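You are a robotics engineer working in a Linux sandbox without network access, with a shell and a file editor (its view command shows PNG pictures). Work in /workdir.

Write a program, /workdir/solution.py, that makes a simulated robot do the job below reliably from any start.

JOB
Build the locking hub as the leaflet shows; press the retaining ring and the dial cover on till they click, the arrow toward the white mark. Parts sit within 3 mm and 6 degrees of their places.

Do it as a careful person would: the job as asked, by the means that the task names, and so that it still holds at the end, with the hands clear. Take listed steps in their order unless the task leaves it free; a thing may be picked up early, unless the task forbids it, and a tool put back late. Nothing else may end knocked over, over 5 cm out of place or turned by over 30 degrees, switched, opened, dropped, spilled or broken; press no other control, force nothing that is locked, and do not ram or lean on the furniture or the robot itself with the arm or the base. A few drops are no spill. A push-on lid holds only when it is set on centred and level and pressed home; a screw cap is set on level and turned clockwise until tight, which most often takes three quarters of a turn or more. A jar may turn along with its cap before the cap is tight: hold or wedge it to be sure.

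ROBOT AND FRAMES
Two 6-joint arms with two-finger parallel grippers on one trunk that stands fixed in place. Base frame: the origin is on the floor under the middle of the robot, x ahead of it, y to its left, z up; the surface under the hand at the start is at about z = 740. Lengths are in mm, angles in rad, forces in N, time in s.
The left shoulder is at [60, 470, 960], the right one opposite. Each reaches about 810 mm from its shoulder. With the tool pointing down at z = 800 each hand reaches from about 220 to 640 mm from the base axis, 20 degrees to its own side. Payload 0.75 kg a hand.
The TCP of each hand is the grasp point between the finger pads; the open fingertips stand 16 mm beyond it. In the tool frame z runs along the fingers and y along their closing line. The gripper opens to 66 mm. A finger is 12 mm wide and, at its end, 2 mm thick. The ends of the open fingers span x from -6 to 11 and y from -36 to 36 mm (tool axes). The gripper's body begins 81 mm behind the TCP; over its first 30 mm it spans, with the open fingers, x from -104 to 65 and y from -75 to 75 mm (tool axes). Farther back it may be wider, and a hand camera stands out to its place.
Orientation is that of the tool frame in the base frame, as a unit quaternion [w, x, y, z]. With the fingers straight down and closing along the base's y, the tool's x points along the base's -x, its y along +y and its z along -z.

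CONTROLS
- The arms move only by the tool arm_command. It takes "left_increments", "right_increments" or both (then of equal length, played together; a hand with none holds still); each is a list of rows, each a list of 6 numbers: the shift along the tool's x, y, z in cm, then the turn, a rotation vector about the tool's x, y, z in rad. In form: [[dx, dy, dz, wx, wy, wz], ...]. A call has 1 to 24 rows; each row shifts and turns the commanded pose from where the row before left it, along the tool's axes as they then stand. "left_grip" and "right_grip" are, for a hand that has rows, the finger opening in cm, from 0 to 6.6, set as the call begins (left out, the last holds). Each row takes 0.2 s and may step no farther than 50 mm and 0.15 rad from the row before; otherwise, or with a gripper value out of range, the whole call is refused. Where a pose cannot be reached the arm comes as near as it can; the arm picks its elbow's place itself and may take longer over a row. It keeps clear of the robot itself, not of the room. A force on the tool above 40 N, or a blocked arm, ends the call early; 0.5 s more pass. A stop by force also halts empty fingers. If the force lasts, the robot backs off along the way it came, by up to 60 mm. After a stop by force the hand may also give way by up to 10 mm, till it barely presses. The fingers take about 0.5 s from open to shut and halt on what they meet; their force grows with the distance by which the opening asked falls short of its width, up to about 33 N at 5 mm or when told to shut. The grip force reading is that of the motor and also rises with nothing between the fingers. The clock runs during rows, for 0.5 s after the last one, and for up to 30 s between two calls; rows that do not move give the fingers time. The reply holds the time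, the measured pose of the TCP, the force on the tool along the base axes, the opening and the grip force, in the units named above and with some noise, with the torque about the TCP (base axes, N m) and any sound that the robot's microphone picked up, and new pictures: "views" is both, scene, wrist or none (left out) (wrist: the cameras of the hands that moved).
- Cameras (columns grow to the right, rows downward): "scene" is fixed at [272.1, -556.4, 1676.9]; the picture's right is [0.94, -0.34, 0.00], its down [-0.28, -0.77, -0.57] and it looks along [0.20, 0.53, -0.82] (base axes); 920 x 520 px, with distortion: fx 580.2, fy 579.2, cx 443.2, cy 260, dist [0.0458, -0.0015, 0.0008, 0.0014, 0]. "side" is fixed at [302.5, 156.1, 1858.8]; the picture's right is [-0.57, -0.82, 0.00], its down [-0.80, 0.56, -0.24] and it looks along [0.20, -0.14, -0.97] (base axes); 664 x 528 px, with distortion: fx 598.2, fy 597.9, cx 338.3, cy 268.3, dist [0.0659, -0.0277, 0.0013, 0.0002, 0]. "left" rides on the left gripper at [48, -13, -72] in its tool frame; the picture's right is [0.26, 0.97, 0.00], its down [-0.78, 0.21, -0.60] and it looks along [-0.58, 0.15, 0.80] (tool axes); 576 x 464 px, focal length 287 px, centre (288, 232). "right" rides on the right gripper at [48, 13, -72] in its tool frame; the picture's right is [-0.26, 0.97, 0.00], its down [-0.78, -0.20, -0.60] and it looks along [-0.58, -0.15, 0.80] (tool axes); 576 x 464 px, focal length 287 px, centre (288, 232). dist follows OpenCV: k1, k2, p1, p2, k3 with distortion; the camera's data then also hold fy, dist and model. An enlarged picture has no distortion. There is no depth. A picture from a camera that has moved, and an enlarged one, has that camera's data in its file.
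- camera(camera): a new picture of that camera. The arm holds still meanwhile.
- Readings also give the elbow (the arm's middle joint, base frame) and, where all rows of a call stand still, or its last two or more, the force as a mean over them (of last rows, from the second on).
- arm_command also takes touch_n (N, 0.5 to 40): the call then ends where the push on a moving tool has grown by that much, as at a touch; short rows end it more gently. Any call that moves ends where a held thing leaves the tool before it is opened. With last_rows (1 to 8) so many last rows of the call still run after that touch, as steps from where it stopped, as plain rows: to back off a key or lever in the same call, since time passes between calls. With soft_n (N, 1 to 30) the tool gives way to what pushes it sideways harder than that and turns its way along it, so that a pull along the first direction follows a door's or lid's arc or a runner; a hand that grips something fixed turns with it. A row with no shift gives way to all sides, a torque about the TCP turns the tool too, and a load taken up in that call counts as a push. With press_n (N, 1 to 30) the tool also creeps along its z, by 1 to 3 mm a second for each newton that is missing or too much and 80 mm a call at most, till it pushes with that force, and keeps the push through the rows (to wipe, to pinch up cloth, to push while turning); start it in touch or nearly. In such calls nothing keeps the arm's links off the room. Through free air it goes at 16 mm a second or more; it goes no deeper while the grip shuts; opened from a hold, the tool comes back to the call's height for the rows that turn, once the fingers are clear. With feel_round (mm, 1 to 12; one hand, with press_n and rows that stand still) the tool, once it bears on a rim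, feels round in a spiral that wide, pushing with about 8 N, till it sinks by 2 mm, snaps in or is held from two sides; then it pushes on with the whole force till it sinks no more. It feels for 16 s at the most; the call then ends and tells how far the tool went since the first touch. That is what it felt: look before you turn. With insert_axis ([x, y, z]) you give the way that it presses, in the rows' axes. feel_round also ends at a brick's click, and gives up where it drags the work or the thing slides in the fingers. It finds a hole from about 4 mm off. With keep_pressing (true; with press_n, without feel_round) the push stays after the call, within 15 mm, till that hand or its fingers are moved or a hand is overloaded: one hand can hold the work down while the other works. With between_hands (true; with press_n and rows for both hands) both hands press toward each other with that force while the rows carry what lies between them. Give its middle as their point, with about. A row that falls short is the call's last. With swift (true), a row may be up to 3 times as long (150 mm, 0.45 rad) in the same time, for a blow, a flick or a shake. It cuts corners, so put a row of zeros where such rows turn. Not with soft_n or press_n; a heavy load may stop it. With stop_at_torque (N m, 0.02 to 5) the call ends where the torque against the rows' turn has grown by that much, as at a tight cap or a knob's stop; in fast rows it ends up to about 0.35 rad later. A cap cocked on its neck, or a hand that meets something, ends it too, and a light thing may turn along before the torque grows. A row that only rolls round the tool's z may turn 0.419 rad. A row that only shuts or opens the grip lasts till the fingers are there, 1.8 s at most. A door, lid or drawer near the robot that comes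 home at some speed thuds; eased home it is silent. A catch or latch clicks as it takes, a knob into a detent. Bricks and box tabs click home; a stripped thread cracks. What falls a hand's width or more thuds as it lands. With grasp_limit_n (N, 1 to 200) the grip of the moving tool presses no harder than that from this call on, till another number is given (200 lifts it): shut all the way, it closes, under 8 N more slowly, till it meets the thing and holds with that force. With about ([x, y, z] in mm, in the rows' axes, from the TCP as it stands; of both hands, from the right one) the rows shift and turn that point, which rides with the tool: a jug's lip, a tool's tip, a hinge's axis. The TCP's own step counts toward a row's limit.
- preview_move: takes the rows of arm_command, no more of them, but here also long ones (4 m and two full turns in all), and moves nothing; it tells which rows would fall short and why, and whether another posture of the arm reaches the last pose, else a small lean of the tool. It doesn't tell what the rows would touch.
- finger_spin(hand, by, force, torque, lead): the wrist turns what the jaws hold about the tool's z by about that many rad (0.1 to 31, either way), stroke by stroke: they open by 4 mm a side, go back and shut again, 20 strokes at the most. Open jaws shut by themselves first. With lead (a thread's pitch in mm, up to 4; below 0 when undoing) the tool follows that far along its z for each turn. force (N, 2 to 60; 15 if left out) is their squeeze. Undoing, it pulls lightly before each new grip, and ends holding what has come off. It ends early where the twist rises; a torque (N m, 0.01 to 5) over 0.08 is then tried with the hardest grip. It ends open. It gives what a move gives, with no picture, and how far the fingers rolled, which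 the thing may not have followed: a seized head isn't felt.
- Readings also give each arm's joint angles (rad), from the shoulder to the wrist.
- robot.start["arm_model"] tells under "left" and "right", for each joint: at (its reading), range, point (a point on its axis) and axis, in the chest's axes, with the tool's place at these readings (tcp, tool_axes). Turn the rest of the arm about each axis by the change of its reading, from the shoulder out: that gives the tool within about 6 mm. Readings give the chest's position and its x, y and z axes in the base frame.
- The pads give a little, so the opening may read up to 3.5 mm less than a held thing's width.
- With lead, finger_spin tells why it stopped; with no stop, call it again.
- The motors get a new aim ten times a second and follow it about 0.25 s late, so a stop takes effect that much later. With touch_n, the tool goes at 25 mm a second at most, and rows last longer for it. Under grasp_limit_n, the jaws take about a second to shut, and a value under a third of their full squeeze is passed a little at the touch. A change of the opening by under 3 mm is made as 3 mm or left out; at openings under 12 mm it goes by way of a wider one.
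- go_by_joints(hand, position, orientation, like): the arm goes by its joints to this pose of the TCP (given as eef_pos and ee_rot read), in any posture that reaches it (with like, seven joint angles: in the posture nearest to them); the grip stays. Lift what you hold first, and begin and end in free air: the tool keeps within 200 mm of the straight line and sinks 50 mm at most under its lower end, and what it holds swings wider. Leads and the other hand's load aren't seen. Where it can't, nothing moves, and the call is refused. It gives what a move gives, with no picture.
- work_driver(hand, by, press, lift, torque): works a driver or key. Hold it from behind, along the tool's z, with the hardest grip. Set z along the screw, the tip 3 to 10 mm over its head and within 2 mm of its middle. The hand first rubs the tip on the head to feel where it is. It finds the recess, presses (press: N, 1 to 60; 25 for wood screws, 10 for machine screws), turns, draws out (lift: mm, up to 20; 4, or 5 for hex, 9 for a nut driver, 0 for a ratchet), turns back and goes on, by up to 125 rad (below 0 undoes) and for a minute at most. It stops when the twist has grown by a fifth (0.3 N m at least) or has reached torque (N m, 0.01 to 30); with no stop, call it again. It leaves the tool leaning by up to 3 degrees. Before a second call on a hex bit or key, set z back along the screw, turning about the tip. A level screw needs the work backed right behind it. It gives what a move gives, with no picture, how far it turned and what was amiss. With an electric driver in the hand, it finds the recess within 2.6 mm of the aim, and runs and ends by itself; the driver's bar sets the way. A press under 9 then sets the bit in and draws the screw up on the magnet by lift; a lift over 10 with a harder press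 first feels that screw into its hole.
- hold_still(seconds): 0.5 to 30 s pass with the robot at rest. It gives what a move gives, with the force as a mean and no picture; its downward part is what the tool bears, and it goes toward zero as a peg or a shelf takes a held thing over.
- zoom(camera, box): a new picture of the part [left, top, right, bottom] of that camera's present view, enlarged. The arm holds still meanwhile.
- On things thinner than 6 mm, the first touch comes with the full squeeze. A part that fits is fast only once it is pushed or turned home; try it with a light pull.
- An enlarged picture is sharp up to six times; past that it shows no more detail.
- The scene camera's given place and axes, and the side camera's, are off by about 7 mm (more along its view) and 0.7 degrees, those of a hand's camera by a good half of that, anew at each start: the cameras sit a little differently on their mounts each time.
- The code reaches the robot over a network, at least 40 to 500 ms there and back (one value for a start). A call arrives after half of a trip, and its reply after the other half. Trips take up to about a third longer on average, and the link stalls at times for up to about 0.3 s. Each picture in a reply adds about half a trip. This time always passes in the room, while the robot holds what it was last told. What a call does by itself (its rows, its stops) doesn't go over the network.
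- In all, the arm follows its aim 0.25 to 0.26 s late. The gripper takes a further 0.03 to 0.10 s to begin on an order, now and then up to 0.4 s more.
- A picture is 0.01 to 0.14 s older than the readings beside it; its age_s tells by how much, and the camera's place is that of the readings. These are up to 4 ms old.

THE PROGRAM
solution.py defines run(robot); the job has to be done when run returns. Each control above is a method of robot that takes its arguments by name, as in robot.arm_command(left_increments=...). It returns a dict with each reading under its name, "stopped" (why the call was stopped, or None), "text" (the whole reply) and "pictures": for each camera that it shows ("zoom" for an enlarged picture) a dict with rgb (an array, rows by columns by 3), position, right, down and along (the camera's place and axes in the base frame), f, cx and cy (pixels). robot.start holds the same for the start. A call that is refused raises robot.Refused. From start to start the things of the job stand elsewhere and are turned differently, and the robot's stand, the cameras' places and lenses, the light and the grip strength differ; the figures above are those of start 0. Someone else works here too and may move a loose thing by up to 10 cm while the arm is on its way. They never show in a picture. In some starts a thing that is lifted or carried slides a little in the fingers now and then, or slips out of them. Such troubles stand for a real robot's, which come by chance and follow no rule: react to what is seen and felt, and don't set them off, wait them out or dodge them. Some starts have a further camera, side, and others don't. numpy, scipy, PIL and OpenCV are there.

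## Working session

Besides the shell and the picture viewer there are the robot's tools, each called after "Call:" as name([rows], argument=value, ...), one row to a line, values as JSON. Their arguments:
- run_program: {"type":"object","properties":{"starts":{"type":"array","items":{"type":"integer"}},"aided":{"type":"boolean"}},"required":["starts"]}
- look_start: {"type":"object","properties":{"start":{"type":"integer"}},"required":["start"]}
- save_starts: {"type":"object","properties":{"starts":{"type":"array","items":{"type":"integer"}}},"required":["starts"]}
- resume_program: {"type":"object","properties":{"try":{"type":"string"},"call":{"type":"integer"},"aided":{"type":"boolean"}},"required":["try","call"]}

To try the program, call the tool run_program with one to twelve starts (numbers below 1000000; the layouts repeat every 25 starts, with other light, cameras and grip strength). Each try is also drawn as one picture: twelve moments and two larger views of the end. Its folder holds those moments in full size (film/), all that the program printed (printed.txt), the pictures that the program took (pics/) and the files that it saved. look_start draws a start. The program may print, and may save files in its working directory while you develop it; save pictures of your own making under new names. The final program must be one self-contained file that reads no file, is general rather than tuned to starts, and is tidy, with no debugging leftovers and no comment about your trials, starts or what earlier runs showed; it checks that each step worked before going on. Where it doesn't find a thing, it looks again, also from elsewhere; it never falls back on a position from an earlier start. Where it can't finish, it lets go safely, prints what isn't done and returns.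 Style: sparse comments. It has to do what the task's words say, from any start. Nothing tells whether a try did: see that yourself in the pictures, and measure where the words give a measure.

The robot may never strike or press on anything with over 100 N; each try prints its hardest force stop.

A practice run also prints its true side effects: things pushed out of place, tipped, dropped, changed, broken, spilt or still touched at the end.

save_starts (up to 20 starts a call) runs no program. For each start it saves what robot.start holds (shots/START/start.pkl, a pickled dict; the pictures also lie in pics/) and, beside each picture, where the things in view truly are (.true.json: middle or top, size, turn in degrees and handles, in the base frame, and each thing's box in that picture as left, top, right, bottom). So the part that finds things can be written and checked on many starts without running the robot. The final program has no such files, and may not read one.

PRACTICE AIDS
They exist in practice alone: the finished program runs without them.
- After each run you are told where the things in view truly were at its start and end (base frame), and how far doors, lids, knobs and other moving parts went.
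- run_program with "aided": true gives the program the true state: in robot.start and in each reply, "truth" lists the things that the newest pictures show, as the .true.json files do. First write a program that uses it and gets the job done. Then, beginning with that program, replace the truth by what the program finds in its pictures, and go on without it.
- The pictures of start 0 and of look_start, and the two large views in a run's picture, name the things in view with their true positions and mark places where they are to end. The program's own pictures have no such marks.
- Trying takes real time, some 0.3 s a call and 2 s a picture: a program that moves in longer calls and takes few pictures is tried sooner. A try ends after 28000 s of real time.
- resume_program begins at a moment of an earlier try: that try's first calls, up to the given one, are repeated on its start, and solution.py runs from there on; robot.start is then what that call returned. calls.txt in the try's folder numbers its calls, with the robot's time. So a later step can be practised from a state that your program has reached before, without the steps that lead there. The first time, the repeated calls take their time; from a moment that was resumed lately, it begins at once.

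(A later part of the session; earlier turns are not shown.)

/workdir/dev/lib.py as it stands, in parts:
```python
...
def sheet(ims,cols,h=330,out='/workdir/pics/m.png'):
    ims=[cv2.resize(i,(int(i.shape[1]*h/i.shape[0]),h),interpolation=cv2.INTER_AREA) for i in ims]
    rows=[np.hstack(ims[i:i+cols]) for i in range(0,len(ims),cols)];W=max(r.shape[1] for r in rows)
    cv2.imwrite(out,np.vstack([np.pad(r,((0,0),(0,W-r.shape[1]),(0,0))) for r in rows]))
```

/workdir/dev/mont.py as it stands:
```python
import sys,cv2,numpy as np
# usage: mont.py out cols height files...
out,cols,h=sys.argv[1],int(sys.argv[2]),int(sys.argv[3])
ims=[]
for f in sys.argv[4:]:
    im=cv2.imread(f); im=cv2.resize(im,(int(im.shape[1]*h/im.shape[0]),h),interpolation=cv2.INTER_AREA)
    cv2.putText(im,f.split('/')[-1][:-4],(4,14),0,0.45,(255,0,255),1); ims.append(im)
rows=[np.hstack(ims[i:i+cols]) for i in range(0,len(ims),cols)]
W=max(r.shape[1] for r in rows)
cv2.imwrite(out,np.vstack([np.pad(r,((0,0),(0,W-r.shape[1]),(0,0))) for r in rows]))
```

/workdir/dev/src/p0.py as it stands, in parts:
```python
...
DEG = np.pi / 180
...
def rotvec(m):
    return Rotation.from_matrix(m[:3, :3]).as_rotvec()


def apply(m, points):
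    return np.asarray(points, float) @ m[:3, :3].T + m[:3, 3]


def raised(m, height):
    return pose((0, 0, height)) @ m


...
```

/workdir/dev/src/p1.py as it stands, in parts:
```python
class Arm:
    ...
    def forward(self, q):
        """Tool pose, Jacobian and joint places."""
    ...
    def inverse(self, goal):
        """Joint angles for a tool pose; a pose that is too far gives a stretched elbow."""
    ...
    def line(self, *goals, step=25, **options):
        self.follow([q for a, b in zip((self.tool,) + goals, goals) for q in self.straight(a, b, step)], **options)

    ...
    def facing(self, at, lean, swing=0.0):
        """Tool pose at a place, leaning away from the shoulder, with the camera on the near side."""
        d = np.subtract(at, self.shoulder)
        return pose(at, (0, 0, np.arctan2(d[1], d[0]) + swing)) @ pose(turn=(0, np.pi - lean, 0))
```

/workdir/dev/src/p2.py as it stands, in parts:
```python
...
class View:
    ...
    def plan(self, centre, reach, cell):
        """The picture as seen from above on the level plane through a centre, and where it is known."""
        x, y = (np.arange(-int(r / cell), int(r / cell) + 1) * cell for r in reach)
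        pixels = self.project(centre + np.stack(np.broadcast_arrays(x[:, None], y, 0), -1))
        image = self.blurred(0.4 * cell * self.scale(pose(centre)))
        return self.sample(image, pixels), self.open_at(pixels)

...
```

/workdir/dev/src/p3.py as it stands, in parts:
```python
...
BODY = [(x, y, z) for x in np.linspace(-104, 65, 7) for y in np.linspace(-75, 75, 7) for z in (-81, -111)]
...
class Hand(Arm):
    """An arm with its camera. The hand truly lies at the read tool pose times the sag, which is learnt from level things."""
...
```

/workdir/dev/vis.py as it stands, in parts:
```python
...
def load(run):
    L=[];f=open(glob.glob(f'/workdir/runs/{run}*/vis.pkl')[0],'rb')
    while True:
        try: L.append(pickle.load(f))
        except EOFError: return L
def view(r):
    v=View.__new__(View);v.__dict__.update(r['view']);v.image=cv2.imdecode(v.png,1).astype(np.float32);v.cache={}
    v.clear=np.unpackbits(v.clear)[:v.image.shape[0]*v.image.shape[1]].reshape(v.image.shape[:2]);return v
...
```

```bash
cd /workdir; cat dev/src/p5.py dev/dbg.py dev/stub.py dev/mk.sh dev/lib.py dev/vis.py
```

```text
    """A step didn't work and is worth another try."""


class Job(Planner):
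    def __init__(self, robot):
        super().__init__({side: Hand(robot, side) for side in ('left', 'right')}, make_parts())
        self.robot, self.right = robot, self.hands['right']
        self.done = []

    def park(self, hand):
        home = hand.facing(hand.shoulder + (230, -0.1 * hand.shoulder[1], 30), 0)
        if norm(hand.offset(home)) > 40:
            self.travel(hand, home)

    def use(self, hand):
        for other in self.hands.values():
            if other is not hand:
                self.park(other)

    def viewpoint(self, hand, place, distance):
        """A pose from which the hand's camera looks down on a place."""
        lean = np.interp(norm(place[:2, 3] - hand.shoulder[:2]), (400, 750), (-5 * DEG, 25 * DEG))
        return hand.facing(place[:3, 3], lean) @ pose((8, 0, -distance))

    def find_hub(self):
        hand = self.right
        self.travel(hand, self.viewpoint(hand, self.hub, 110))
        view = hand.look()
        score, place = view.locate(HUB, self.hub, 60, (15, 15, 15, 0.1))
        if score < 0.5:
            raise Failed('the hub was not found')
        place = hand.level_by(place, view)
        self.hub = max((place @ spin(turn) for turn in sixths(0)), key=lambda m: whiteness(view, m))

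    def see_hub(self, view, hidden_by=()):
        others = list(hidden_by) + [(part.shape, self.seated(part)) for part in self.done]
        score, place = view.locate(STUDDED_HUB, self.hub, 12, (5, 5, 5, 0.03), others, turn=0.05)
        if score < 0.45:
            raise Again('the hub is not in sight')
        self.hub = self.right.level_by(place, view)

    def seated(self, part):
        return self.hub @ pose((0, 0, part.seat), (0, 0, part.turns[0]))

    def see(self, hand, part, reach, turn=None):
        """Measures a part where it lies."""
        view = hand.look(part.shape.hull(part.place, reach))
        spread = min(2 + reach / 2, 12)
        score, place = view.locate(part.shape, part.place, reach, (spread, spread, spread, 0.04 if reach < 20 else 0.12),
                                   turn=turn, heights=(0,) if reach < 20 else (0, 8, -8))
        if score < 0.5:
            raise Again(f'the {part.name} is not where it was')
        if part.shape is COVER and reach >= 20:
            place = max((place, place @ spin(np.pi)), key=lambda m: arrow(view, m))
        part.place = hand.level_by(place, view) if tilt(place) < (8 if reach >= 20 else 3) * DEG else place

    def see_held(self, hand, view, others=()):
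        part, grip = hand.held
        if abs(hand.width - part.width) > 5:
            raise Again(f'the {part.name} is not in the fingers')
        score, place = view.locate(part.shape, hand.at @ grip, 4, (2, 2, 2, 0.05), others, turn=0.06)
        if score < 0.45:
            raise Again(f'the {part.name} has slipped')
        hand.held = part, inv(hand.at) @ place

    def pick(self, hand, part, grasp):
        def goal(height):
            return raised(part.place @ grasp, height)

        self.travel(hand, goal(part.depth + 28))
        hand.grip(part.opening)
        self.see(hand, part, 12, 0.1)
        hand.align(goal(part.depth + 8), 1.0)
        self.see(hand, part, 5, 0.05)
        hand.align(goal(part.depth + 5), 0.5 if part.width > 60 else 0.8)
        hand.lower(-hand.offset(goal(0))[2])
        self.see(hand, part, 4, 0.05)
        error = apply(inv(part.place @ grasp), hand.at[:3, 3])
        if hand.offset(goal(0))[2] < -0.7:
            hand.lower(-hand.offset(goal(0))[2])
        hand.held = part, inv(hand.at) @ part.place
        hand.grip(0)
        hand.move(raised(hand.at, 12), raised(hand.at, 30), step=10)
        self.see_held(hand, hand.look(part.shape.hull(hand.at @ hand.held[1], 6)))

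    def let_go(self, hand, opening):
        part, grip = hand.held
        part.place, hand.held = hand.at @ grip, None
        hand.grip(opening)
        hand.move(raised(hand.at, 12), raised(hand.at, 35), step=10)

    def put_down(self, hand, spot):
        part, grip = hand.held
        self.travel(hand, raised(spot, 40) @ inv(grip), raised(spot, 15) @ inv(grip))
        hand.lower(30, 3)
        self.let_go(hand, part.opening)
        part.place = level(part.place)

    def fetch(self, part):
        for _ in range(4):
            hand = self.plan(part)[0]
            self.use(hand)
            self.travel(hand, self.viewpoint(hand, part.place, 100))
            hand.grip(66)
            self.see(hand, part, 50)
            hand, grasp, spot = self.plan(part)
            self.use(hand)
            self.pick(hand, part, grasp)
            if spot is None:
                return
            self.put_down(hand, spot)
        raise Failed(f'the {part.name} could not be brought to the hub')

    def watch(self):
        """Measures the hub and the held part in one picture."""
        hand = self.right
        part, grip = hand.held
        around_hub = apply(self.hub, [(x, y, 0) for x, y in around(85 if part.shape is COVER else 55, 12)])
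        view = hand.look(np.vstack([around_hub, part.shape.hull(hand.at @ grip, 5)]))
        self.see_held(hand, view, [(HUB, self.hub)])
        self.see_hub(view, [(part.shape, hand.at @ hand.held[1])])
        return inv(self.hub) @ hand.at @ hand.held[1]

    def insert(self, part):
        hand = self.right
        turn = self.best_turn(part, inv(hand.held[1]))[1]

        def goal(height):
            return self.hub @ pose((0, 0, height), (0, 0, turn)) @ inv(hand.held[1])

        self.travel(hand, goal(part.entry + 30))
        self.watch()
        for _ in range(3):
            for within in (1.0, 0.5):
                hand.align(goal(part.entry + 6), within)
                now = self.watch()
                if norm(now[:2, 3]) < 0.5 and tilt(now) < 1.5 * DEG:
                    break
            hand.align(goal(part.entry + 4), 0.5)
            hand.lower(-hand.offset(goal(part.release))[2])
            now = self.watch()
            if now[2, 3] < part.release + (4 if part.clicks else 2):
                break
            hand.move(raised(hand.at, 12), step=6)
        else:
            raise Failed(f'the {part.name} does not go in')
        if part.shape is COVER:
            self.press()
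        self.let_go(hand, part.width + 4)
        if part.shape is RING:
            self.push(part)
            self.press()
            hand.move(raised(hand.at, 12), raised(hand.at, 35), step=10)
        part.place = self.seated(part)
        self.check(part)

    def push(self, part):
        hand = self.right
        hand.grip(part.push)
        grasp = min((part.grasp(way, lean) for way in ANY_WAY for lean in LEANS[2:]),
                    key=lambda g: strain(hand, raised(self.hub, part.seat) @ g))
        tips = apply(grasp, [(x, 0, 16) for x in (-1.45, 8.1)])
        lowest = tips[tips[:, 2].argmin()]
        grasp = pose(-lowest) @ grasp
        self.travel(hand, raised(self.hub, 25) @ grasp)
        self.see_hub(hand.look(HUB.hull(self.hub, 5)), [(part.shape, part.place)])
        hand.align(raised(self.hub, part.place[2, 3] - self.hub[2, 3] + 6) @ grasp)
        hand.lower(12)

    def press(self):
        hand = self.right
        for force in (12, 20, 27, 32, 35):
            hand.press(force)
            if hand.reply['stopped'] or 'click' in hand.reply['text']:
                break

    def check(self, part):
        hand = self.right
        self.travel(hand, self.viewpoint(hand, self.hub, 70))
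        hand.grip(66)
        view = hand.look(HUB.hull(self.hub, 10))
        self.see_hub(view, [(part.shape, part.place)])
        others = [(HUB, self.hub)] + [(other.shape, self.seated(other)) for other in self.done]
        score, place = view.locate(part.shape, self.seated(part), 5, (2, 2, 2, 0.03), others, turn=0.05)
        print(part.name, 'seat', score, (inv(self.hub) @ place)[:3, 3], tilt(inv(self.hub) @ place) / DEG)

    def build(self):
        self.survey()
        self.use(self.right)
        self.find_hub()
        for part in self.parts:
            self.fetch(part)
            self.insert(part)
            self.done.append(part)
        self.park(self.right)


def brightness(view, place, points):
    pixels = view.project(apply(place, points))
    return np.where(view.open_at(pixels), view.sample(view.blurred(1), pixels).min(1), np.nan)


def whiteness(view, hub):
    """How much the white mark stands out on the hub's side where this pose has it."""
    if apply(inv(hub), view.eye)[0] < 60:
        return 0
    stripe, left, right = (np.median(brightness(view, hub, [(50 * np.cos(a), 50 * np.sin(a), -z) for z in range(4, 24, 2)]))
                           for a in (0, 0.16, -0.16))
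    return np.nan_to_num(stripe - max(left, right))


def arrow(view, cover):
    return np.nanmean(brightness(view, cover, [(x, y, 18.1) for x in range(9, 17) for y in (-1, 0, 1)]))


def run(robot):
    Job(robot).build()

import pickle,functools,time,os,traceback
np.set_printoptions(precision=2,suppress=True,linewidth=170)
_VIS=[];_S={'n':0,'job':None,'calls':0}
_NAMES={id(v):k for k,v in list(globals().items()) if isinstance(v,Shape)}
def _log(*a):
    with open('log.txt','a') as f: print(*a,file=f)
_loc=View.locate
def _locate(self,shape,guess,reach,spread,others=(),**k):
    t=time.time();s,m=_loc(self,shape,guess,reach,spread,others,**k)
    if not hasattr(self,'png'): self.png=cv2.imencode('.jpg',self.image.astype(np.uint8),[1,98,cv2.IMWRITE_JPEG_SAMPLING_FACTOR,cv2.IMWRITE_JPEG_SAMPLING_FACTOR_444])[1]
    d={a:b for a,b in self.__dict__.items() if a not in('image','clear','cache')};d['clear']=np.packbits(self.clear)
    with open('vis.pkl','ab') as f: pickle.dump(dict(view=d,shape=_NAMES[id(shape)],guess=guess,reach=reach,spread=spread,others=[(_NAMES[id(a)],b) for a,b in others],k=k,score=s,place=m,call=_S['calls']),f)
    _log('   v%d %s r%g %.2f'%(_S['n'],_NAMES[id(shape)],reach,s),m[:3,3].round(1),'d',(m-guess)[:3,3].round(1),'tilt',(m[:2,2]/DEG).round(1),'yaw %.1f %.1fs'%(heading(m)/DEG,time.time()-t));_S['n']+=1
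    return s,m
View.locate=_locate
def _wrap(cls,name,post=None):
    f=getattr(cls,name)
    def g(self,*a,**k):
        if post is None: _log('%d'%_S['calls'],name,*[getattr(x,'name',getattr(x,'side','')) for x in a])
        c=_S['calls'];r=f(self,*a,**k)
        if post: _log('  %d'%_S['calls'],name,'(%d)'%(_S['calls']-c),post(self,r,*a))
        return r
    setattr(cls,name,g)
def _pose(m): return '%s tilt %s yaw %.1f'%(m[:3,3].round(1),(m[:2,2]/DEG).round(1),heading(m)/DEG)
for _n in ('pick','put_down','insert','push','check','find_hub'):
    if hasattr(Job,_n): _wrap(Job,_n)
_wrap(Job,'watch',lambda s,r:_pose(r))
_wrap(Planner,'plan',lambda s,r,p:'%s lean %.0f q %s spot %s'%(r[0].side,np.arccos(-r[1][2,2])/DEG,r[0].inverse(p.place@r[1]),None if r[2] is None else r[2][:2,3]))
_wrap(Hand,'align',lambda s,r,g,*a:'%s'%s.offset(g).round(1))
_wrap(Hand,'calibrate',lambda s,r,*a:s.mount)
_wrap(Arm,'lower',lambda s,r,d,*a:'%.1f %s z %.1f F %s'%(d,r,s.tool[2,3],s.force))
_wrap(Arm,'press',lambda s,r,f:'%s F %s at %s %s'%(f,s.mean_force(),s.tool[:3,3],s.reply['stopped']))
_wrap(Arm,'grip',lambda s,r,w:'%.0f -> %.1f'%(w,s.width))
class _Robot:
    def __init__(s,r): s.r=r;s.start=r.start;s.Refused=r.Refused;s.truth={}
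    def __getattr__(s,n):
        def f(**k):
            _S['calls']+=1;r=getattr(s.r,n)(**k)
            for l in r['text'].split('\n'):
                if any(w in l for w in('sound','click','thud','heard','stopped in','fell short','left the','short')): _log('  %d !!'%_S['calls'],l[:230])
            for t in _things(r): s.truth[t['name']]=t
            return r
        return f
def _things(r):
    t=r.get('truth') or []
    return t.get('things',[]) if isinstance(t,dict) else t
_run=run
def run(robot):
    try: _run(_Robot(robot))
    except Exception: _log(traceback.format_exc());print(traceback.format_exc()[-400:])

def _survey(self):
    T={t['name']:t for t in _things(self.robot.start)}
    for p in self.parts:
        t=T[p.name];c=np.array(t.get('middle',t.get('centre')),float);p.place=pose(c+[0,0,p.shape.height/2-p.handle/2])
    v=View(self.robot.start['pictures']['side']);s,self.hub=v.locate(HUB,pose((560,-140,830),(0,0,np.pi)),150,(5,5,.1,.001),turn=.1)
    self.hub=pose((*self.hub[:2,3],830),(0,0,np.pi))
Job.survey=_survey
#!/bin/sh
cd /workdir/dev; cat src/p*.py "$@" > ../solution.py
import glob,os,sys,time
sys.path.insert(0,'/workdir/dev')
from util import loadpic,truth,start,json,pickle
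for _f in sorted(glob.glob('/workdir/dev/src/p*.py')): exec(compile(open(_f).read(),_f,'exec'))
np.set_printoptions(precision=2,suppress=True,linewidth=170)
def draw(v,items,k=1.0,text=''):
    im=cv2.resize(np.clip(v.image,0,255).astype(np.uint8)[:,:,::-1],None,fx=k,fy=k,interpolation=cv2.INTER_CUBIC).copy()
    for n,(sh,pl,oth) in enumerate(items):
        for u in v.project(apply(pl,sh.edges[v.shown(sh,pl,oth),:3])): cv2.circle(im,tuple((((u+.5)*k-.5)*16).astype(int)),16,[(255,0,255),(255,255,0),(0,0,255)][n%3],-1,cv2.LINE_AA,4)
    cv2.putText(im,text,(4,16),0,.5,(0,0,0),3);cv2.putText(im,text,(4,16),0,.5,(255,255,255),1)
    return im
def sheet(ims,cols,h=330,out='/workdir/pics/m.png'):
    ims=[cv2.resize(i,(int(i.shape[1]*h/i.shape[0]),h),interpolation=cv2.INTER_AREA) for i in ims]
    rows=[np.hstack(ims[i:i+cols]) for i in range(0,len(ims),cols)];W=max(r.shape[1] for r in rows)
    cv2.imwrite(out,np.vstack([np.pad(r,((0,0),(0,W-r.shape[1]),(0,0))) for r in rows]))
from lib import *
def load(run):
    L=[];f=open(glob.glob(f'/workdir/runs/{run}*/vis.pkl')[0],'rb')
    while True:
        try: L.append(pickle.load(f))
        except EOFError: return L
def view(r):
    v=View.__new__(View);v.__dict__.update(r['view']);v.image=cv2.imdecode(v.png,1).astype(np.float32);v.cache={}
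    v.clear=np.unpackbits(v.clear)[:v.image.shape[0]*v.image.shape[1]].reshape(v.image.shape[:2]);return v
def oth(r): return [(globals()[a],b) for a,b in r['others']]
def show(r,n,place=None):
    return draw(view(r),[(globals()[r['shape']],r['place'] if place is None else place,oth(r))],text='%s %s %.2f'%(n,r['shape'],r['score']))
if __name__=='__main__':
    L=load(sys.argv[1]);ids=[]
    for a in sys.argv[2:]:
        ids+=list(range(int(a.split(':')[0]),int(a.split(':')[1])+1)) if ':' in a else [int(a)]
    ids=[i for i in ids if i<len(L)]
    sheet([show(L[i],i) for i in ids],min(4,len(ids)) if len(ids)>6 else min(3,len(ids)),320 if len(ids)>6 else 440)
```

```bash
cd /workdir; cat runs/012*/log.txt; cat runs/012*/calls.txt | cut -c1-200 | head -80
```

```text
   v0 HUB r150 0.83 [557.3 -51.3 830. ] d [-2.7 88.7  0. ] tilt [-0.  0.] yaw -179.4 0.1s
2 find_hub
  4 calibrate (0) [-1.02 -0.09  3.84]
   v1 HUB r60 0.85 [560.9 -47.4 827.3] d [ 3.5  3.9 -2.7] tilt [-1.  -0.1] yaw -180.0 0.2s
  4 plan (0) left lean 0 q [-0.39 -0.56  1.07  0.    1.06 -0.12] spot [260. 140.]
  8 grip (1) 66 -> 66.0
  9 calibrate (0) [ 1.38 -1.27  0.44]
   v2 WASHER r50 0.90 [538.6 272.  762.3] d [-0.4 -3.  -1.7] tilt [-0.   2.8] yaw 0.0 0.1s
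  9 plan (0) left lean 0 q [-0.38 -0.56  1.08 -0.    1.05 -0.12] spot [260. 140.]
9 pick left thrust washer 
  11 grip (1) 66 -> 66.0
   v3 WASHER r12 0.91 [539.  275.5 763.4] d [ 0.4 -1.3  1.4] tilt [ 1.1 -0.6] yaw 0.0 0.1s
  13 align (1) [ 0.7 -0.4 -0.2]
   v4 WASHER r5 0.92 [539.6 275.2 763.5] d [-0.2  0.1  0.1] tilt [ 0.1 -0.1] yaw 0.0 0.0s
  16 align (2) [ 0.5 -0.1  1. ]
  19 lower (3) 7.8 False z 778.2 F [ 2.2 -2.   2.5]
   v5 WASHER r4 0.91 [539.6 274.9 764. ] d [-0.  -0.2  0.5] tilt [-0.   0.1] yaw 0.0 0.0s
  21 lower (1) 2.0 True z 776.3 F [ 0.2 -0.2  2.7]
  22 grip (1) 0 -> 51.1
   v6 WASHER r4 0.91 [539.6 275.5 797.4] d [-0.1  0.1  0.4] tilt [ 0.5 -0.1] yaw 0.1 0.0s
24 put_down left 
  28 lower (3) 30.0 False z 759.1 F [-2.8  3.7 10.7]
  29 grip (1) 66 -> 65.2
  30 plan (0) right lean 24 q [ 1.25 -0.34  0.75  0.03  0.74 -0.07] spot None
  34 grip (1) 66 -> 66.0
   v7 WASHER r50 0.89 [258.3 149.2 741.5] d [-1.4  5.7 -5.6] tilt [ 0.4 -0. ] yaw -45.4 0.1s
  35 plan (0) right lean 24 q [ 1.25 -0.31  0.7   0.03  0.76 -0.06] spot None
35 pick right thrust washer 
  37 grip (1) 66 -> 66.0
   v8 WASHER r12 0.86 [258.2 149.3 742.7] d [-0.8  0.1  1.1] tilt [-0.1  0.2] yaw -45.4 0.1s
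  40 align (2) [ 0.  -0.2  0.1]
   v9 WASHER r5 0.85 [258. 149. 743.] d [-0.1 -0.5  0.3] tilt [0.2 0.1] yaw -45.4 0.0s
  41 align (0) [ 0.  -0.7 -2.6]
  43 lower (2) 11.4 False z 768.5 F [ -4.5 -11.    2.5]
   v10 WASHER r4 0.84 [258.1 149.1 743. ] d [-0.  0. -0.] tilt [-0.1  0. ] yaw -45.4 0.0s
  46 lower (2) 11.4 False z 768.5 F [ -4.4 -11.4   2.5]
  47 grip (1) 0 -> 0.0
Traceback (most recent call last):
  File "solution.py", line 1024, in run
    try: _run(_Robot(robot))
         ~~~~^^^^^^^^^^^^^^^
  File "solution.py", line 974, in run
    Job(robot).build()
    ~~~~~~~~~~~~~~~~^^
  File "solution.py", line 949, in build
    self.fetch(part)
    ~~~~~~~~~~^^^^^^
  File "solution.py", line 865, in fetch
    self.pick(hand, part, grasp)
    ~~~~~~~~~^^^^^^^^^^^^^^^^^^^
  File "solution.py", line 995, in g
    c=_S['calls'];r=f(self,*a,**k)
                    ~^^^^^^^^^^^^^
  File "solution.py", line 841, in pick
    self.see_held(hand, hand.look(part.shape.hull(hand.at @ hand.held[1], 6)))
    ~~~~~~~~~~~~~^^^^^^^^^^^^^^^^^^^^^^^^^^^^^^^^^^^^^^^^^^^^^^^^^^^^^^^^^^^^^
  File "solution.py", line 817, in see_held
    raise Again(f'the {part.name} is not in the fingers')
<run_path>.Again: the thrust washer is not in the fingers

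1 5.6 s arm_command
2 7.4 s arm_command
3 12.5 s arm_command
4 12.6 s camera
5 22.3 s arm_command
6 23.3 s arm_command
7 27.6 s arm_command
8 28.4 s arm_command
9 28.6 s zoom
10 34.5 s arm_command
11 35.4 s arm_command
12 35.5 s zoom
13 37.0 s arm_command
14 37.1 s zoom
15 38.1 s arm_command
16 39.0 s arm_command
17 40.0 s arm_command
18 41.0 s arm_command
19 42.0 s arm_command
20 42.2 s zoom
21 43.3 s arm_command
22 44.8 s arm_command
23 46.3 s arm_command
24 46.4 s zoom
25 51.2 s arm_command
26 52.2 s arm_command
27 53.2 s arm_command
28 54.3 s arm_command
29 55.3 s arm_command
30 57.0 s arm_command
31 61.7 s arm_command
32 67.2 s arm_command
33 69.0 s arm_command
34 69.9 s arm_command
35 70.0 s zoom
36 72.0 s arm_command
37 72.9 s arm_command
38 73.0 s zoom
39 74.1 s arm_command
40 75.0 s arm_command
41 75.1 s zoom
42 76.2 s arm_command
43 77.3 s arm_command
44 77.4 s zoom
45 78.6 s arm_command
46 79.6 s arm_command
47 80.8 s arm_command
48 82.5 s arm_command
49 82.6 s zoom
```

View /workdir/start0/pics/000_scene.png

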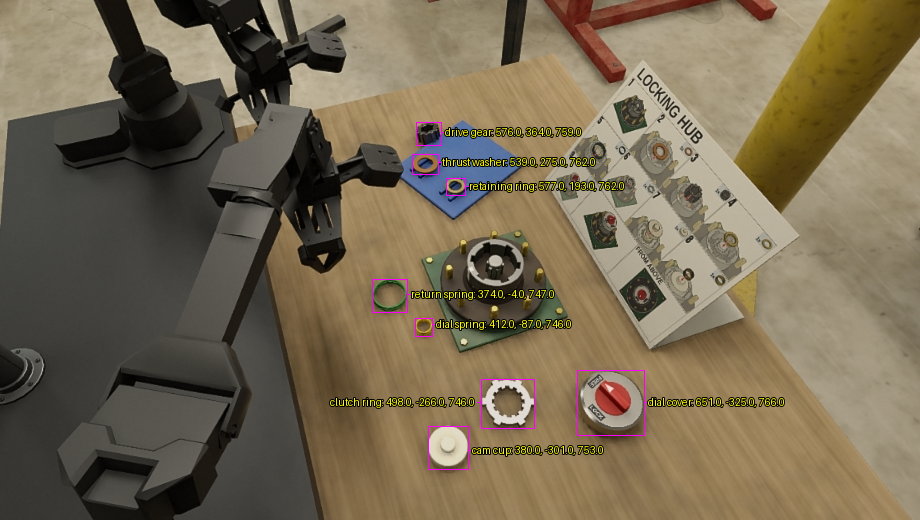

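View /workdir/start0/pics/000_side.png

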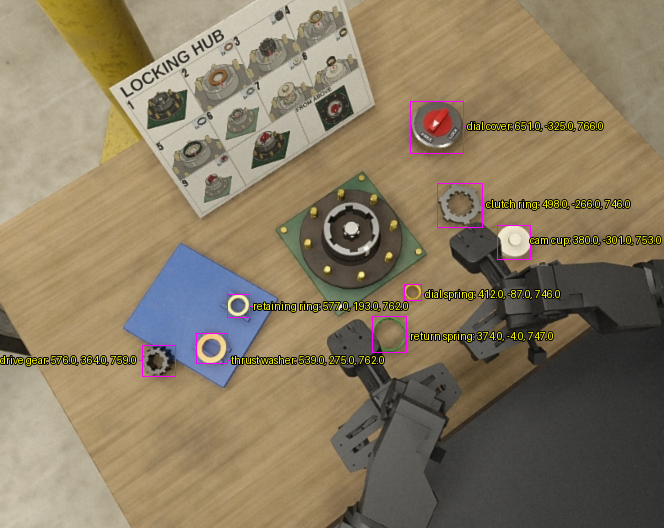

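```bash
cd /workdir/dev; cat > e8.py <<'EOF'

def run(robot):
    np.set_printoptions(precision=2,suppress=True,linewidth=170)
    out=open('log.txt','w')
    for side,pts in (('right',[(258,149,24),(300,149,28),(300,100,19),(340,100,24),(260,0,8),(260,-200,0),(260,-400,0),(230,-400,0),(260,-400,-10),(300,-570,0)]),('left',[(258,149,0),(300,100,0),(340,60,8),(380,0,14)])):
        h=Hand(robot,side)
        for x,y,l in pts:
            g=h.facing((x,y,757),l*DEG)
            path=[raised(g,150),raised(g,40),raised(g,20),raised(g,10),g]
            rows=[];m=h.tool
            for n in path:
                s=inv(m)@n;m=n;rows.append(np.r_[s[:3,3]/10,rotvec(s)].tolist())
            r=robot.preview_move(**{side+'_increments':rows})
            print(side,x,y,l,h.inverse(g),r['text'][:600],[k for k in r if k not in('text',)] if x==258 else '',file=out)
EOF
./mk.sh e8.py
```

```text
(no output)
```

Call:
run_program(starts=[0])

```text
start 0: the program ran to its end; ended at 2 s after 14 calls; force stops 0; side effects: none; picture: runs/014_start0/film.png
truly, at the start (base frame, mm): thrust washer middle [539.0, 275.0, 762.0], turned -65.0 degrees; drive gear middle [576.0, 364.0, 759.0], turned -170.0 degrees; return spring middle [374.0, -4.0, 747.0], turned -129.0 degrees; dial spring middle [412.0, -87.0, 746.0], turned -127.0 degrees; clutch ring middle [498.0, -266.0, 746.0], turned 100.0 degrees; cam cup middle [380.0, -301.0, 753.0], turned -125.0 degrees; retaining ring middle [577.0, 193.0, 762.0], turned -65.0 degrees; dial cover middle [651.0, -325.0, 766.0], turned -162.0 degrees
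truly, at the end (base frame, mm): thrust washer middle [539.0, 275.0, 762.0], turned -65.0 degrees; drive gear middle [576.0, 364.0, 759.0], turned -170.0 degrees; return spring middle [374.0, -4.0, 747.0], turned -129.0 degrees; dial spring middle [412.0, -87.0, 746.0], turned -127.0 degrees; clutch ring middle [498.0, -266.0, 746.0], turned 100.0 degrees; cam cup middle [380.0, -301.0, 753.0], turned -125.0 degrees; retaining ring middle [577.0, 193.0, 762.0], turned -65.0 degrees; dial cover middle [651.0, -325.0, 766.0], turned -162.0 degrees
```

```bash
cd /workdir; cat $(ls -d runs/* | tail -1)/log.txt
```

```text
right 258 149 24 [ 1.26 -0.31  0.7  -0.    0.76  0.  ] right hand would fall short: row 1, 2, 3, 4, 5 (row 1: the arm would meet the other arm; short by 121.0 mm and 0.576 rad; no clear posture reaches the last pose from here; it does with the tool turned by [0.227, 0.105, 0.087] rad about the base axes) ['stopped', 'right hand would fall short', 'pictures']
right 300 149 28 [ 1.2  -0.29  0.68  0.    0.69 -0.  ] right hand would fall short: row 1, 2, 3, 4, 5 (row 1: the arm would meet the other arm; short by 116.0 mm and 0.541 rad; another posture of the arm reaches the last pose) 
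right 300 100 19 [ 1.17 -0.39  0.84  0.    0.79  0.  ] right hand would fall short: row 1, 2 (row 1: the arm would meet the other arm; short by 53.0 mm and 0.262 rad; another posture of the arm reaches the last pose) 
right 340 100 24 [ 1.11 -0.37  0.83 -0.    0.7   0.  ] every row is in reach 
right 260 0 8 [ 1.17 -0.63  1.3  -0.    0.77  0.  ] every row is in reach 
right 260 -200 0 [ 0.93 -0.96  1.97 -0.    0.56 -0.  ] every row is in reach 
right 260 -400 0 [ 0.34 -1.17  2.43  0.    0.32  0.  ] every row is in reach 
right 230 -400 0 [ 0.39 -1.21  2.53  0.    0.26 -0.  ] right hand would fall short: row 5 (row 5: the arm would meet the robot's body; short by 5.0 mm and 0.0 rad; no clear posture reaches the last pose from here; it does with the tool turned by [-0.244, 0.105, 0.0] rad about the base axes) 
right 260 -400 -10 [ 0.34 -1.1   2.3   0.    0.55  0.  ] every row is in reach 
right 300 -570 0 [-0.39 -1.09  2.25  0.    0.41  0.  ] every row is in reach 
left 258 149 0 [-1.02 -0.88  1.8  -0.    0.65  0.  ] every row is in reach ['stopped', 'every row is in reach', 'pictures']
left 300 100 0 [-1.   -0.74  1.51 -0.    0.8  -0.  ] every row is in reach 
left 340 60 8 [-0.97 -0.67  1.37  0.    0.73  0.  ] every row is in reach 
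left 380 0 14 [-0.97 -0.51  1.08  0.    0.77 -0.  ] every row is in reach 
```

```bash
cd /workdir/dev; cat > e8.py <<'EOF'

def run(robot):
    np.set_printoptions(precision=2,suppress=True,linewidth=170)
    out=open('log.txt','w')
    h=Hand(robot,'left');h.line(h.facing(h.shoulder + (230, -47, 30), 0))
    for side,pts in (('right',[(258,149,24),(280,149,26),(300,149,28),(260,100,19),(260,50,14),(240,50,14),(240,0,8),(220,0,8),(240,-200,0),(220,-200,0),(240,-400,0),(220,-400,-10)]),):
        h=Hand(robot,side)
        for x,y,l in pts:
            g=h.facing((x,y,757),l*DEG)
            path=[raised(g,150),raised(g,40),raised(g,20),raised(g,10),g]
            rows=[];m=h.tool
            for n in path:
                s=inv(m)@n;m=n;rows.append(np.r_[s[:3,3]/10,rotvec(s)].tolist())
            r=robot.preview_move(**{side+'_increments':rows})
            P=h.forward(h.inverse(g))[2]
            print(side,x,y,l,h.inverse(g),P[4].round(),apply(g,BODY)[:,0].min().round(),r['text'][:120],file=out)
EOF
./mk.sh e8.py
```

```text
(no output)
```

Call:
run_program(starts=[0,3])

```text
start 0: the program ran to its end; ended at 5 s after 13 calls; force stops 0; side effects: none; picture: runs/015_start0/film.png
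truly, at the start (base frame, mm): thrust washer middle [539.0, 275.0, 762.0], turned -65.0 degrees; drive gear middle [576.0, 364.0, 759.0], turned -170.0 degrees; return spring middle [374.0, -4.0, 747.0], turned -129.0 degrees; dial spring middle [412.0, -87.0, 746.0], turned -127.0 degrees; clutch ring middle [498.0, -266.0, 746.0], turned 100.0 degrees; cam cup middle [380.0, -301.0, 753.0], turned -125.0 degrees; retaining ring middle [577.0, 193.0, 762.0], turned -65.0 degrees; dial cover middle [651.0, -325.0, 766.0], turned -162.0 degrees
truly, at the end (base frame, mm): thrust washer middle [539.0, 275.0, 762.0], turned -65.0 degrees; drive gear middle [576.0, 364.0, 759.0], turned -170.0 degrees; return spring middle [374.0, -4.0, 747.0], turned -129.0 degrees; dial spring middle [412.0, -87.0, 746.0], turned -127.0 degrees; clutch ring middle [498.0, -266.0, 746.0], turned 100.0 degrees; cam cup middle [380.0, -301.0, 753.0], turned -125.0 degrees; retaining ring middle [577.0, 193.0, 762.0], turned -65.0 degrees; dial cover middle [651.0, -325.0, 766.0], turned -162.0 degrees; parts board middle [608.0, 257.0, 750.0], turned -65.0 degrees

start 3: the program ran to its end; ended at 7 s after 13 calls; force stops 0; side effects: none; picture: runs/015_start3/film.png
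truly, at the start (base frame, mm): thrust washer middle [523.0, 71.0, 762.0], turned -83.0 degrees; drive gear middle [406.0, -128.0, 753.0], turned 116.0 degrees; return spring middle [353.0, 12.0, 747.0], turned -168.0 degrees; dial spring middle [523.0, -398.0, 746.0], turned 65.0 degrees; clutch ring middle [345.0, -238.0, 746.0], turned 179.0 degrees; cam cup middle [605.0, -485.0, 753.0], turned 164.0 degrees; retaining ring middle [534.0, -19.0, 762.0], turned -83.0 degrees; dial cover middle [405.0, -434.0, 766.0], turned -98.0 degrees; parts board middle [583.0, 33.0, 750.0], turned -83.0 degrees
truly, at the end (base frame, mm): thrust washer middle [523.0, 71.0, 762.0], turned -83.0 degrees; drive gear middle [406.0, -128.0, 753.0], turned 116.0 degrees; return spring middle [353.0, 12.0, 747.0], turned -168.0 degrees; dial spring middle [523.0, -398.0, 746.0], turned 65.0 degrees; clutch ring middle [345.0, -238.0, 746.0], turned 179.0 degrees; cam cup middle [605.0, -485.0, 753.0], turned 164.0 degrees; retaining ring middle [534.0, -19.0, 762.0], turned -83.0 degrees; dial cover middle [405.0, -434.0, 766.0], turned -98.0 degrees; parts board middle [583.0, 33.0, 750.0], turned -83.0 degrees
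```

```bash
cd /workdir; for d in $(ls -d runs/* | tail -2); do cat $d/log.txt; done; python3 dev/mont.py pics/m.png 3 300 shots/{1,2,3,4,5,6,7,8,9}/pics/*scene.png
```

```text
right 258 149 24 [ 1.26 -0.31  0.7  -0.    0.76  0.  ] [233.  72. 939.] 155.0 right hand would fall short: row 5 (row 5: the arm would meet the robot's body; short by 5.0 mm and 0.0 rad; no clear po
right 280 149 26 [ 1.23 -0.3   0.69 -0.    0.73  0.  ] [251.  67. 937.] 173.0 every row is in reach
right 300 149 28 [ 1.2  -0.29  0.68  0.    0.69 -0.  ] [266.  62. 933.] 190.0 every row is in reach
right 260 100 19 [ 1.23 -0.44  0.95 -0.    0.74  0.  ] [238.  39. 946.] 157.0 every row is in reach
right 260 50 14 [ 1.2  -0.55  1.15 -0.    0.73  0.  ] [243.   5. 951.] 158.0 every row is in reach
right 240 50 14 [ 1.24 -0.57  1.19 -0.    0.71  0.  ] [224.   4. 951.] 140.0 right hand would fall short: row 3, 4, 5 (row 3: the arm would meet the robot's body; short by 15.0 mm and 0.0 rad; no c
right 240 0 8 [ 1.21 -0.65  1.34  0.    0.74 -0.  ] [230. -26. 955.] 141.0 right hand would fall short: row 3, 4, 5 (row 3: the arm would meet the robot's body; short by 10.0 mm and 0.0 rad; no c
right 220 0 8 [ 1.24 -0.67  1.37  0.    0.73 -0.  ] [211. -26. 955.] 123.0 right hand would fall short: row 2, 3, 4, 5 (row 2: the arm would meet the robot's body; short by 27.0 mm and 0.0 rad; n
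right 240 -200 0 [ 0.98 -0.98  2.01  0.    0.54  0.  ] [ 240. -200.  957.] 142.0 every row is in reach
right 220 -200 0 [ 1.04 -1.    2.05  0.    0.52  0.  ] [ 220. -200.  957.] 122.0 right hand would fall short: row 2, 3, 4, 5 (row 2: the arm would meet the robot's body; short by 26.0 mm and 0.0 rad; n
right 240 -400 0 [ 0.37 -1.2   2.49  0.    0.28  0.  ] [ 240. -400.  957.] 152.0 every row is in reach
right 220 -400 -10 [ 0.41 -1.16  2.44  0.    0.47 -0.  ] [ 252. -386.  954.] 144.0 every row is in reach
right 258 149 24 [ 1.26 -0.31  0.7  -0.    0.76  0.  ] [233.  72. 939.] 155.0 right hand would fall short: row 5 (row 5: the arm would meet the robot's body; short by 6.0 mm and 0.0 rad; no clear po
right 280 149 26 [ 1.23 -0.3   0.69 -0.    0.73  0.  ] [251.  66. 937.] 173.0 every row is in reach
right 300 149 28 [ 1.2  -0.29  0.68  0.    0.69 -0.  ] [266.  62. 933.] 191.0 every row is in reach
right 260 100 19 [ 1.23 -0.44  0.95  0.    0.73 -0.  ] [238.  39. 946.] 157.0 every row is in reach
right 260 50 14 [ 1.2  -0.55  1.15 -0.    0.73  0.  ] [243.   5. 951.] 158.0 every row is in reach
right 240 50 14 [ 1.24 -0.57  1.19  0.    0.71  0.  ] [224.   4. 951.] 140.0 right hand would fall short: row 3, 4, 5 (row 3: the arm would meet the robot's body; short by 16.0 mm and 0.0 rad; no c
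right 240 0 8 [ 1.21 -0.65  1.34 -0.    0.74 -0.  ] [230. -26. 955.] 141.0 right hand would fall short: row 3, 4, 5 (row 3: the arm would meet the robot's body; short by 11.0 mm and 0.0 rad; no c
right 220 0 8 [ 1.24 -0.67  1.37  0.    0.73  0.  ] [211. -26. 955.] 123.0 right hand would fall short: row 2, 3, 4, 5 (row 2: the arm would meet the robot's body; short by 27.0 mm and 0.0 rad; n
right 240 -200 0 [ 0.98 -0.98  2.01 -0.    0.54  0.  ] [ 240. -200.  957.] 142.0 every row is in reach
right 220 -200 0 [ 1.04 -1.    2.05 -0.    0.52  0.  ] [ 220. -200.  957.] 122.0 right hand would fall short: row 2, 3, 4, 5 (row 2: the arm would meet the robot's body; short by 26.0 mm and 0.0 rad; n
right 240 -400 0 [ 0.37 -1.2   2.49  0.    0.28  0.  ] [ 240. -400.  957.] 152.0 every row is in reach
right 220 -400 -10 [ 0.41 -1.16  2.44 -0.    0.47 -0.  ] [ 252. -386.  954.] 144.0 every row is in reach
```

View /workdir/pics/m.png

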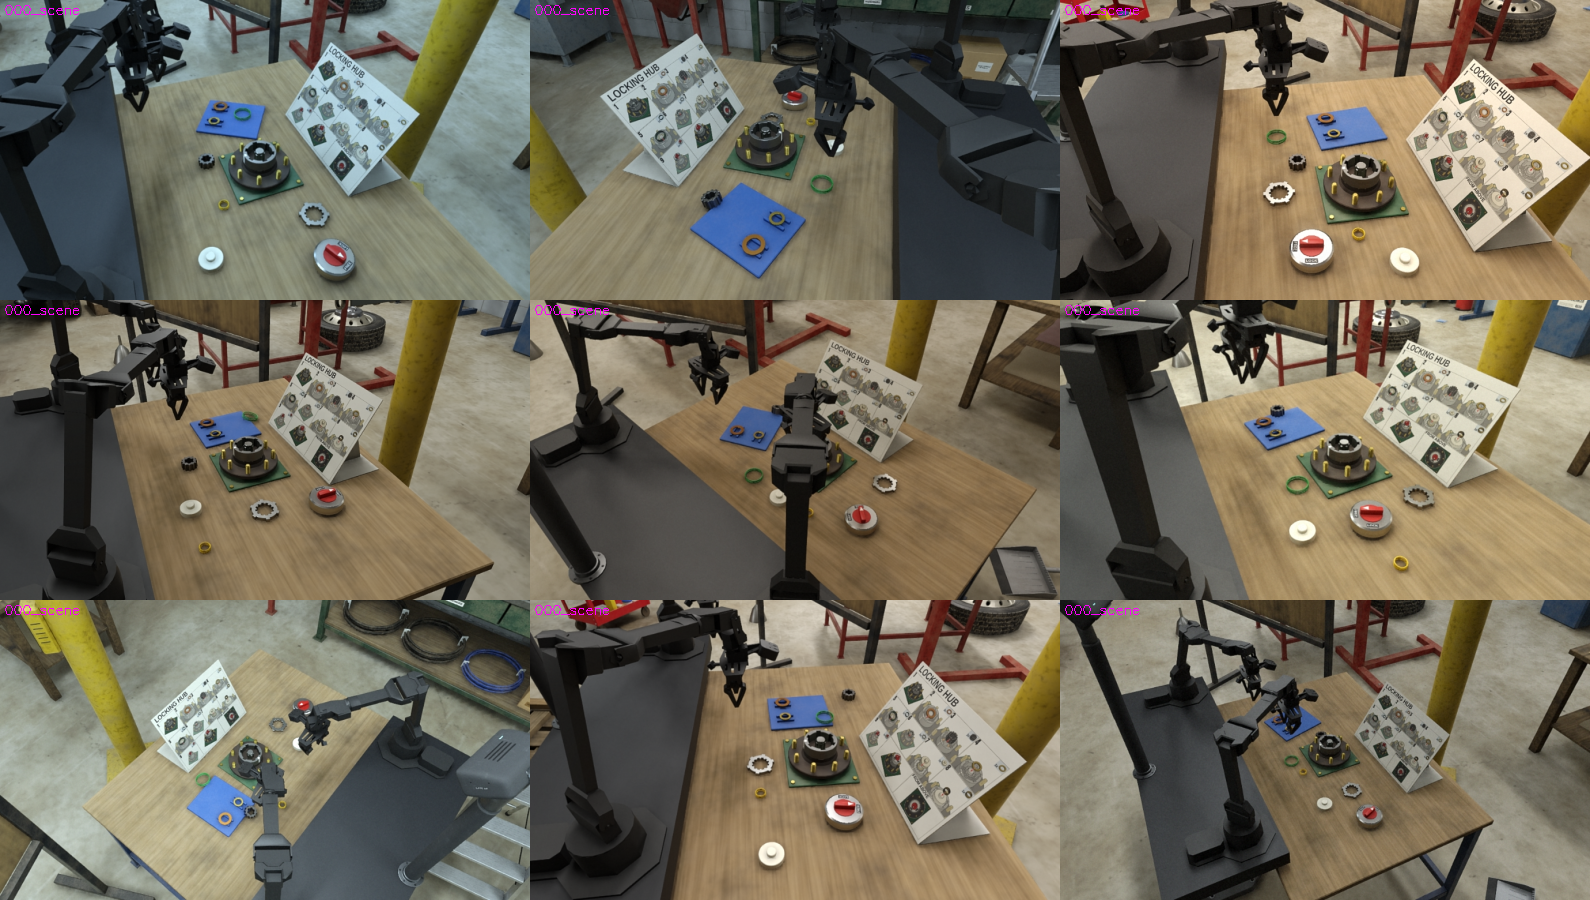

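```bash
cd /workdir/dev; python3 vis.py 012 2 3 5 6; ls ../runs/006_start0/pics | grep zoom | tr '\n' ' '; python3 - <<'EOF'
import json
t=json.load(open('/workdir/shots/0/pics/000_side.true.json'))
print(json.dumps(t)[:1500])
EOF
```

```text
007_zoom.json 007_zoom.png 008_zoom.json 008_zoom.png 011_zoom.json 011_zoom.png 012_zoom.json 012_zoom.png 021_zoom.json 021_zoom.png 026_zoom.json 026_zoom.png 031_zoom.json 031_zoom.png 035_zoom.json 035_zoom.png 040_zoom.json 040_zoom.png 045_zoom.json 045_zoom.png 049_zoom.json 049_zoom.png 054_zoom.json 054_zoom.png 059_zoom.json 059_zoom.png 063_zoom.json 063_zoom.png 068_zoom.json 068_zoom.png 072_zoom.json 072_zoom.png 079_zoom.json 079_zoom.png 084_zoom.json 084_zoom.png 089_zoom.json 089_zoom.png 093_zoom.json 093_zoom.png 098_zoom.json 098_zoom.png 102_zoom.json 102_zoom.png {"time_s": 0.0, "things": [{"name": "thrust washer", "centre": [539.0, 275.0, 762.0], "size": [54.0, 54.0, 4.0], "yaw": -65.0, "tilt": 0, "foot_top_z": [760.0, 764.0], "box": [196, 333, 227, 363]}, {"name": "drive gear", "centre": [576.0, 364.0, 759.0], "size": [51.0, 51.0, 26.0], "yaw": -170.0, "tilt": 16, "foot_top_z": [738.0, 780.0], "box": [142, 345, 175, 376]}, {"name": "return spring", "centre": [374.0, -4.0, 747.0], "size": [63.0, 63.0, 14.0], "yaw": -129.0, "tilt": 0, "foot_top_z": [740.0, 754.0], "box": [372, 316, 406, 352]}, {"name": "dial spring", "centre": [412.0, -87.0, 746.0], "size": [30.0, 30.0, 12.0], "yaw": -127.0, "tilt": 0, "foot_top_z": [740.0, 752.0], "box": [404, 284, 421, 300]}, {"name": "clutch ring", "centre": [498.0, -266.0, 746.0], "size": [85.0, 79.0, 12.0], "yaw": 100.0, "tilt": 0, "foot_top_z": [740.0, 752.0], "box": [437, 183, 482, 227]}, {"name": "cam cup", "centre": [380.0, -301.0, 753.0], "size": [62.0, 62.0, 26.0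], "yaw": -125.0, "tilt": 0, "foot_top_z": [740.0, 766.0], "box": [497, 225, 530, 259]}, {"name": "retaining ring", "centre": [577.0, 193.0, 762.0], "size": [40.0, 40.0, 5.0], "yaw": -65.0, "tilt": 0, "foot_top_z": [760.0, 765.0], "box": [227, 294, 249, 317]}, {"name": "dial cover", "centre": [651.0, -325.0, 766.0], "size": [100.0, 100.0, 52.0], "yaw": -162.0, "tilt": 0, "foot_top_z": [740.0, 792.0], "box": [410, 101, 463, 153]}]}
```

View /workdir/pics/m.png

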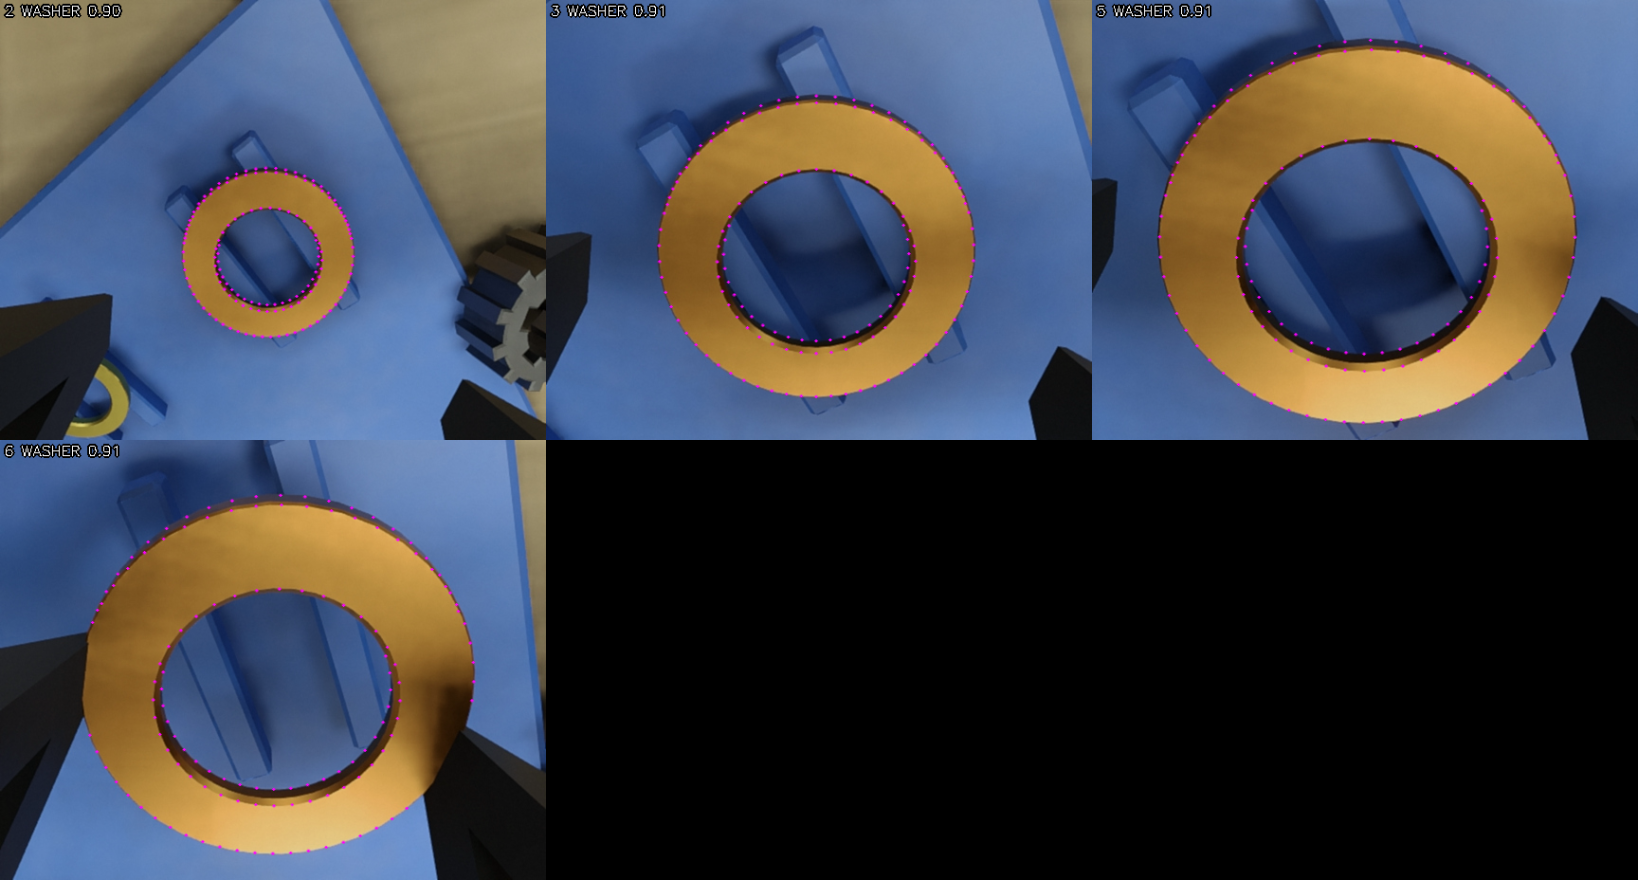

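```bash
cd /workdir/dev; cat > t3.py <<'EOF'
from vis import *
L=load('012');ims=[]
for i in (3,5,6):
    r=L[i];v=view(r);c=L[5]['place'][:3,3]*[1,1,0]+[0,0,760]
    im,kn=v.plan(c,(60,60),.2)
    im=np.ascontiguousarray(np.clip(im[::-1,::-1,::-1]*1.3,0,255).astype(np.uint8))
    for k in range(-60,61,10):
        cv2.line(im,(300+k*5,0),(300+k*5,6),(255,255,255));cv2.line(im,(0,300+k*5),(6,300+k*5),(255,255,255))
    ims.append(im);print(v.camera[:3,3],v.camera[:3,0])
sheet(ims,3,600)
EOF
python3 t3.py
```

```text
[487.59 273.74 878.41] [0.   1.   0.01]
[492.19 272.08 850.22] [-0.  1. -0.]
[492.32 272.32 881.03] [-0.  1. -0.]
```

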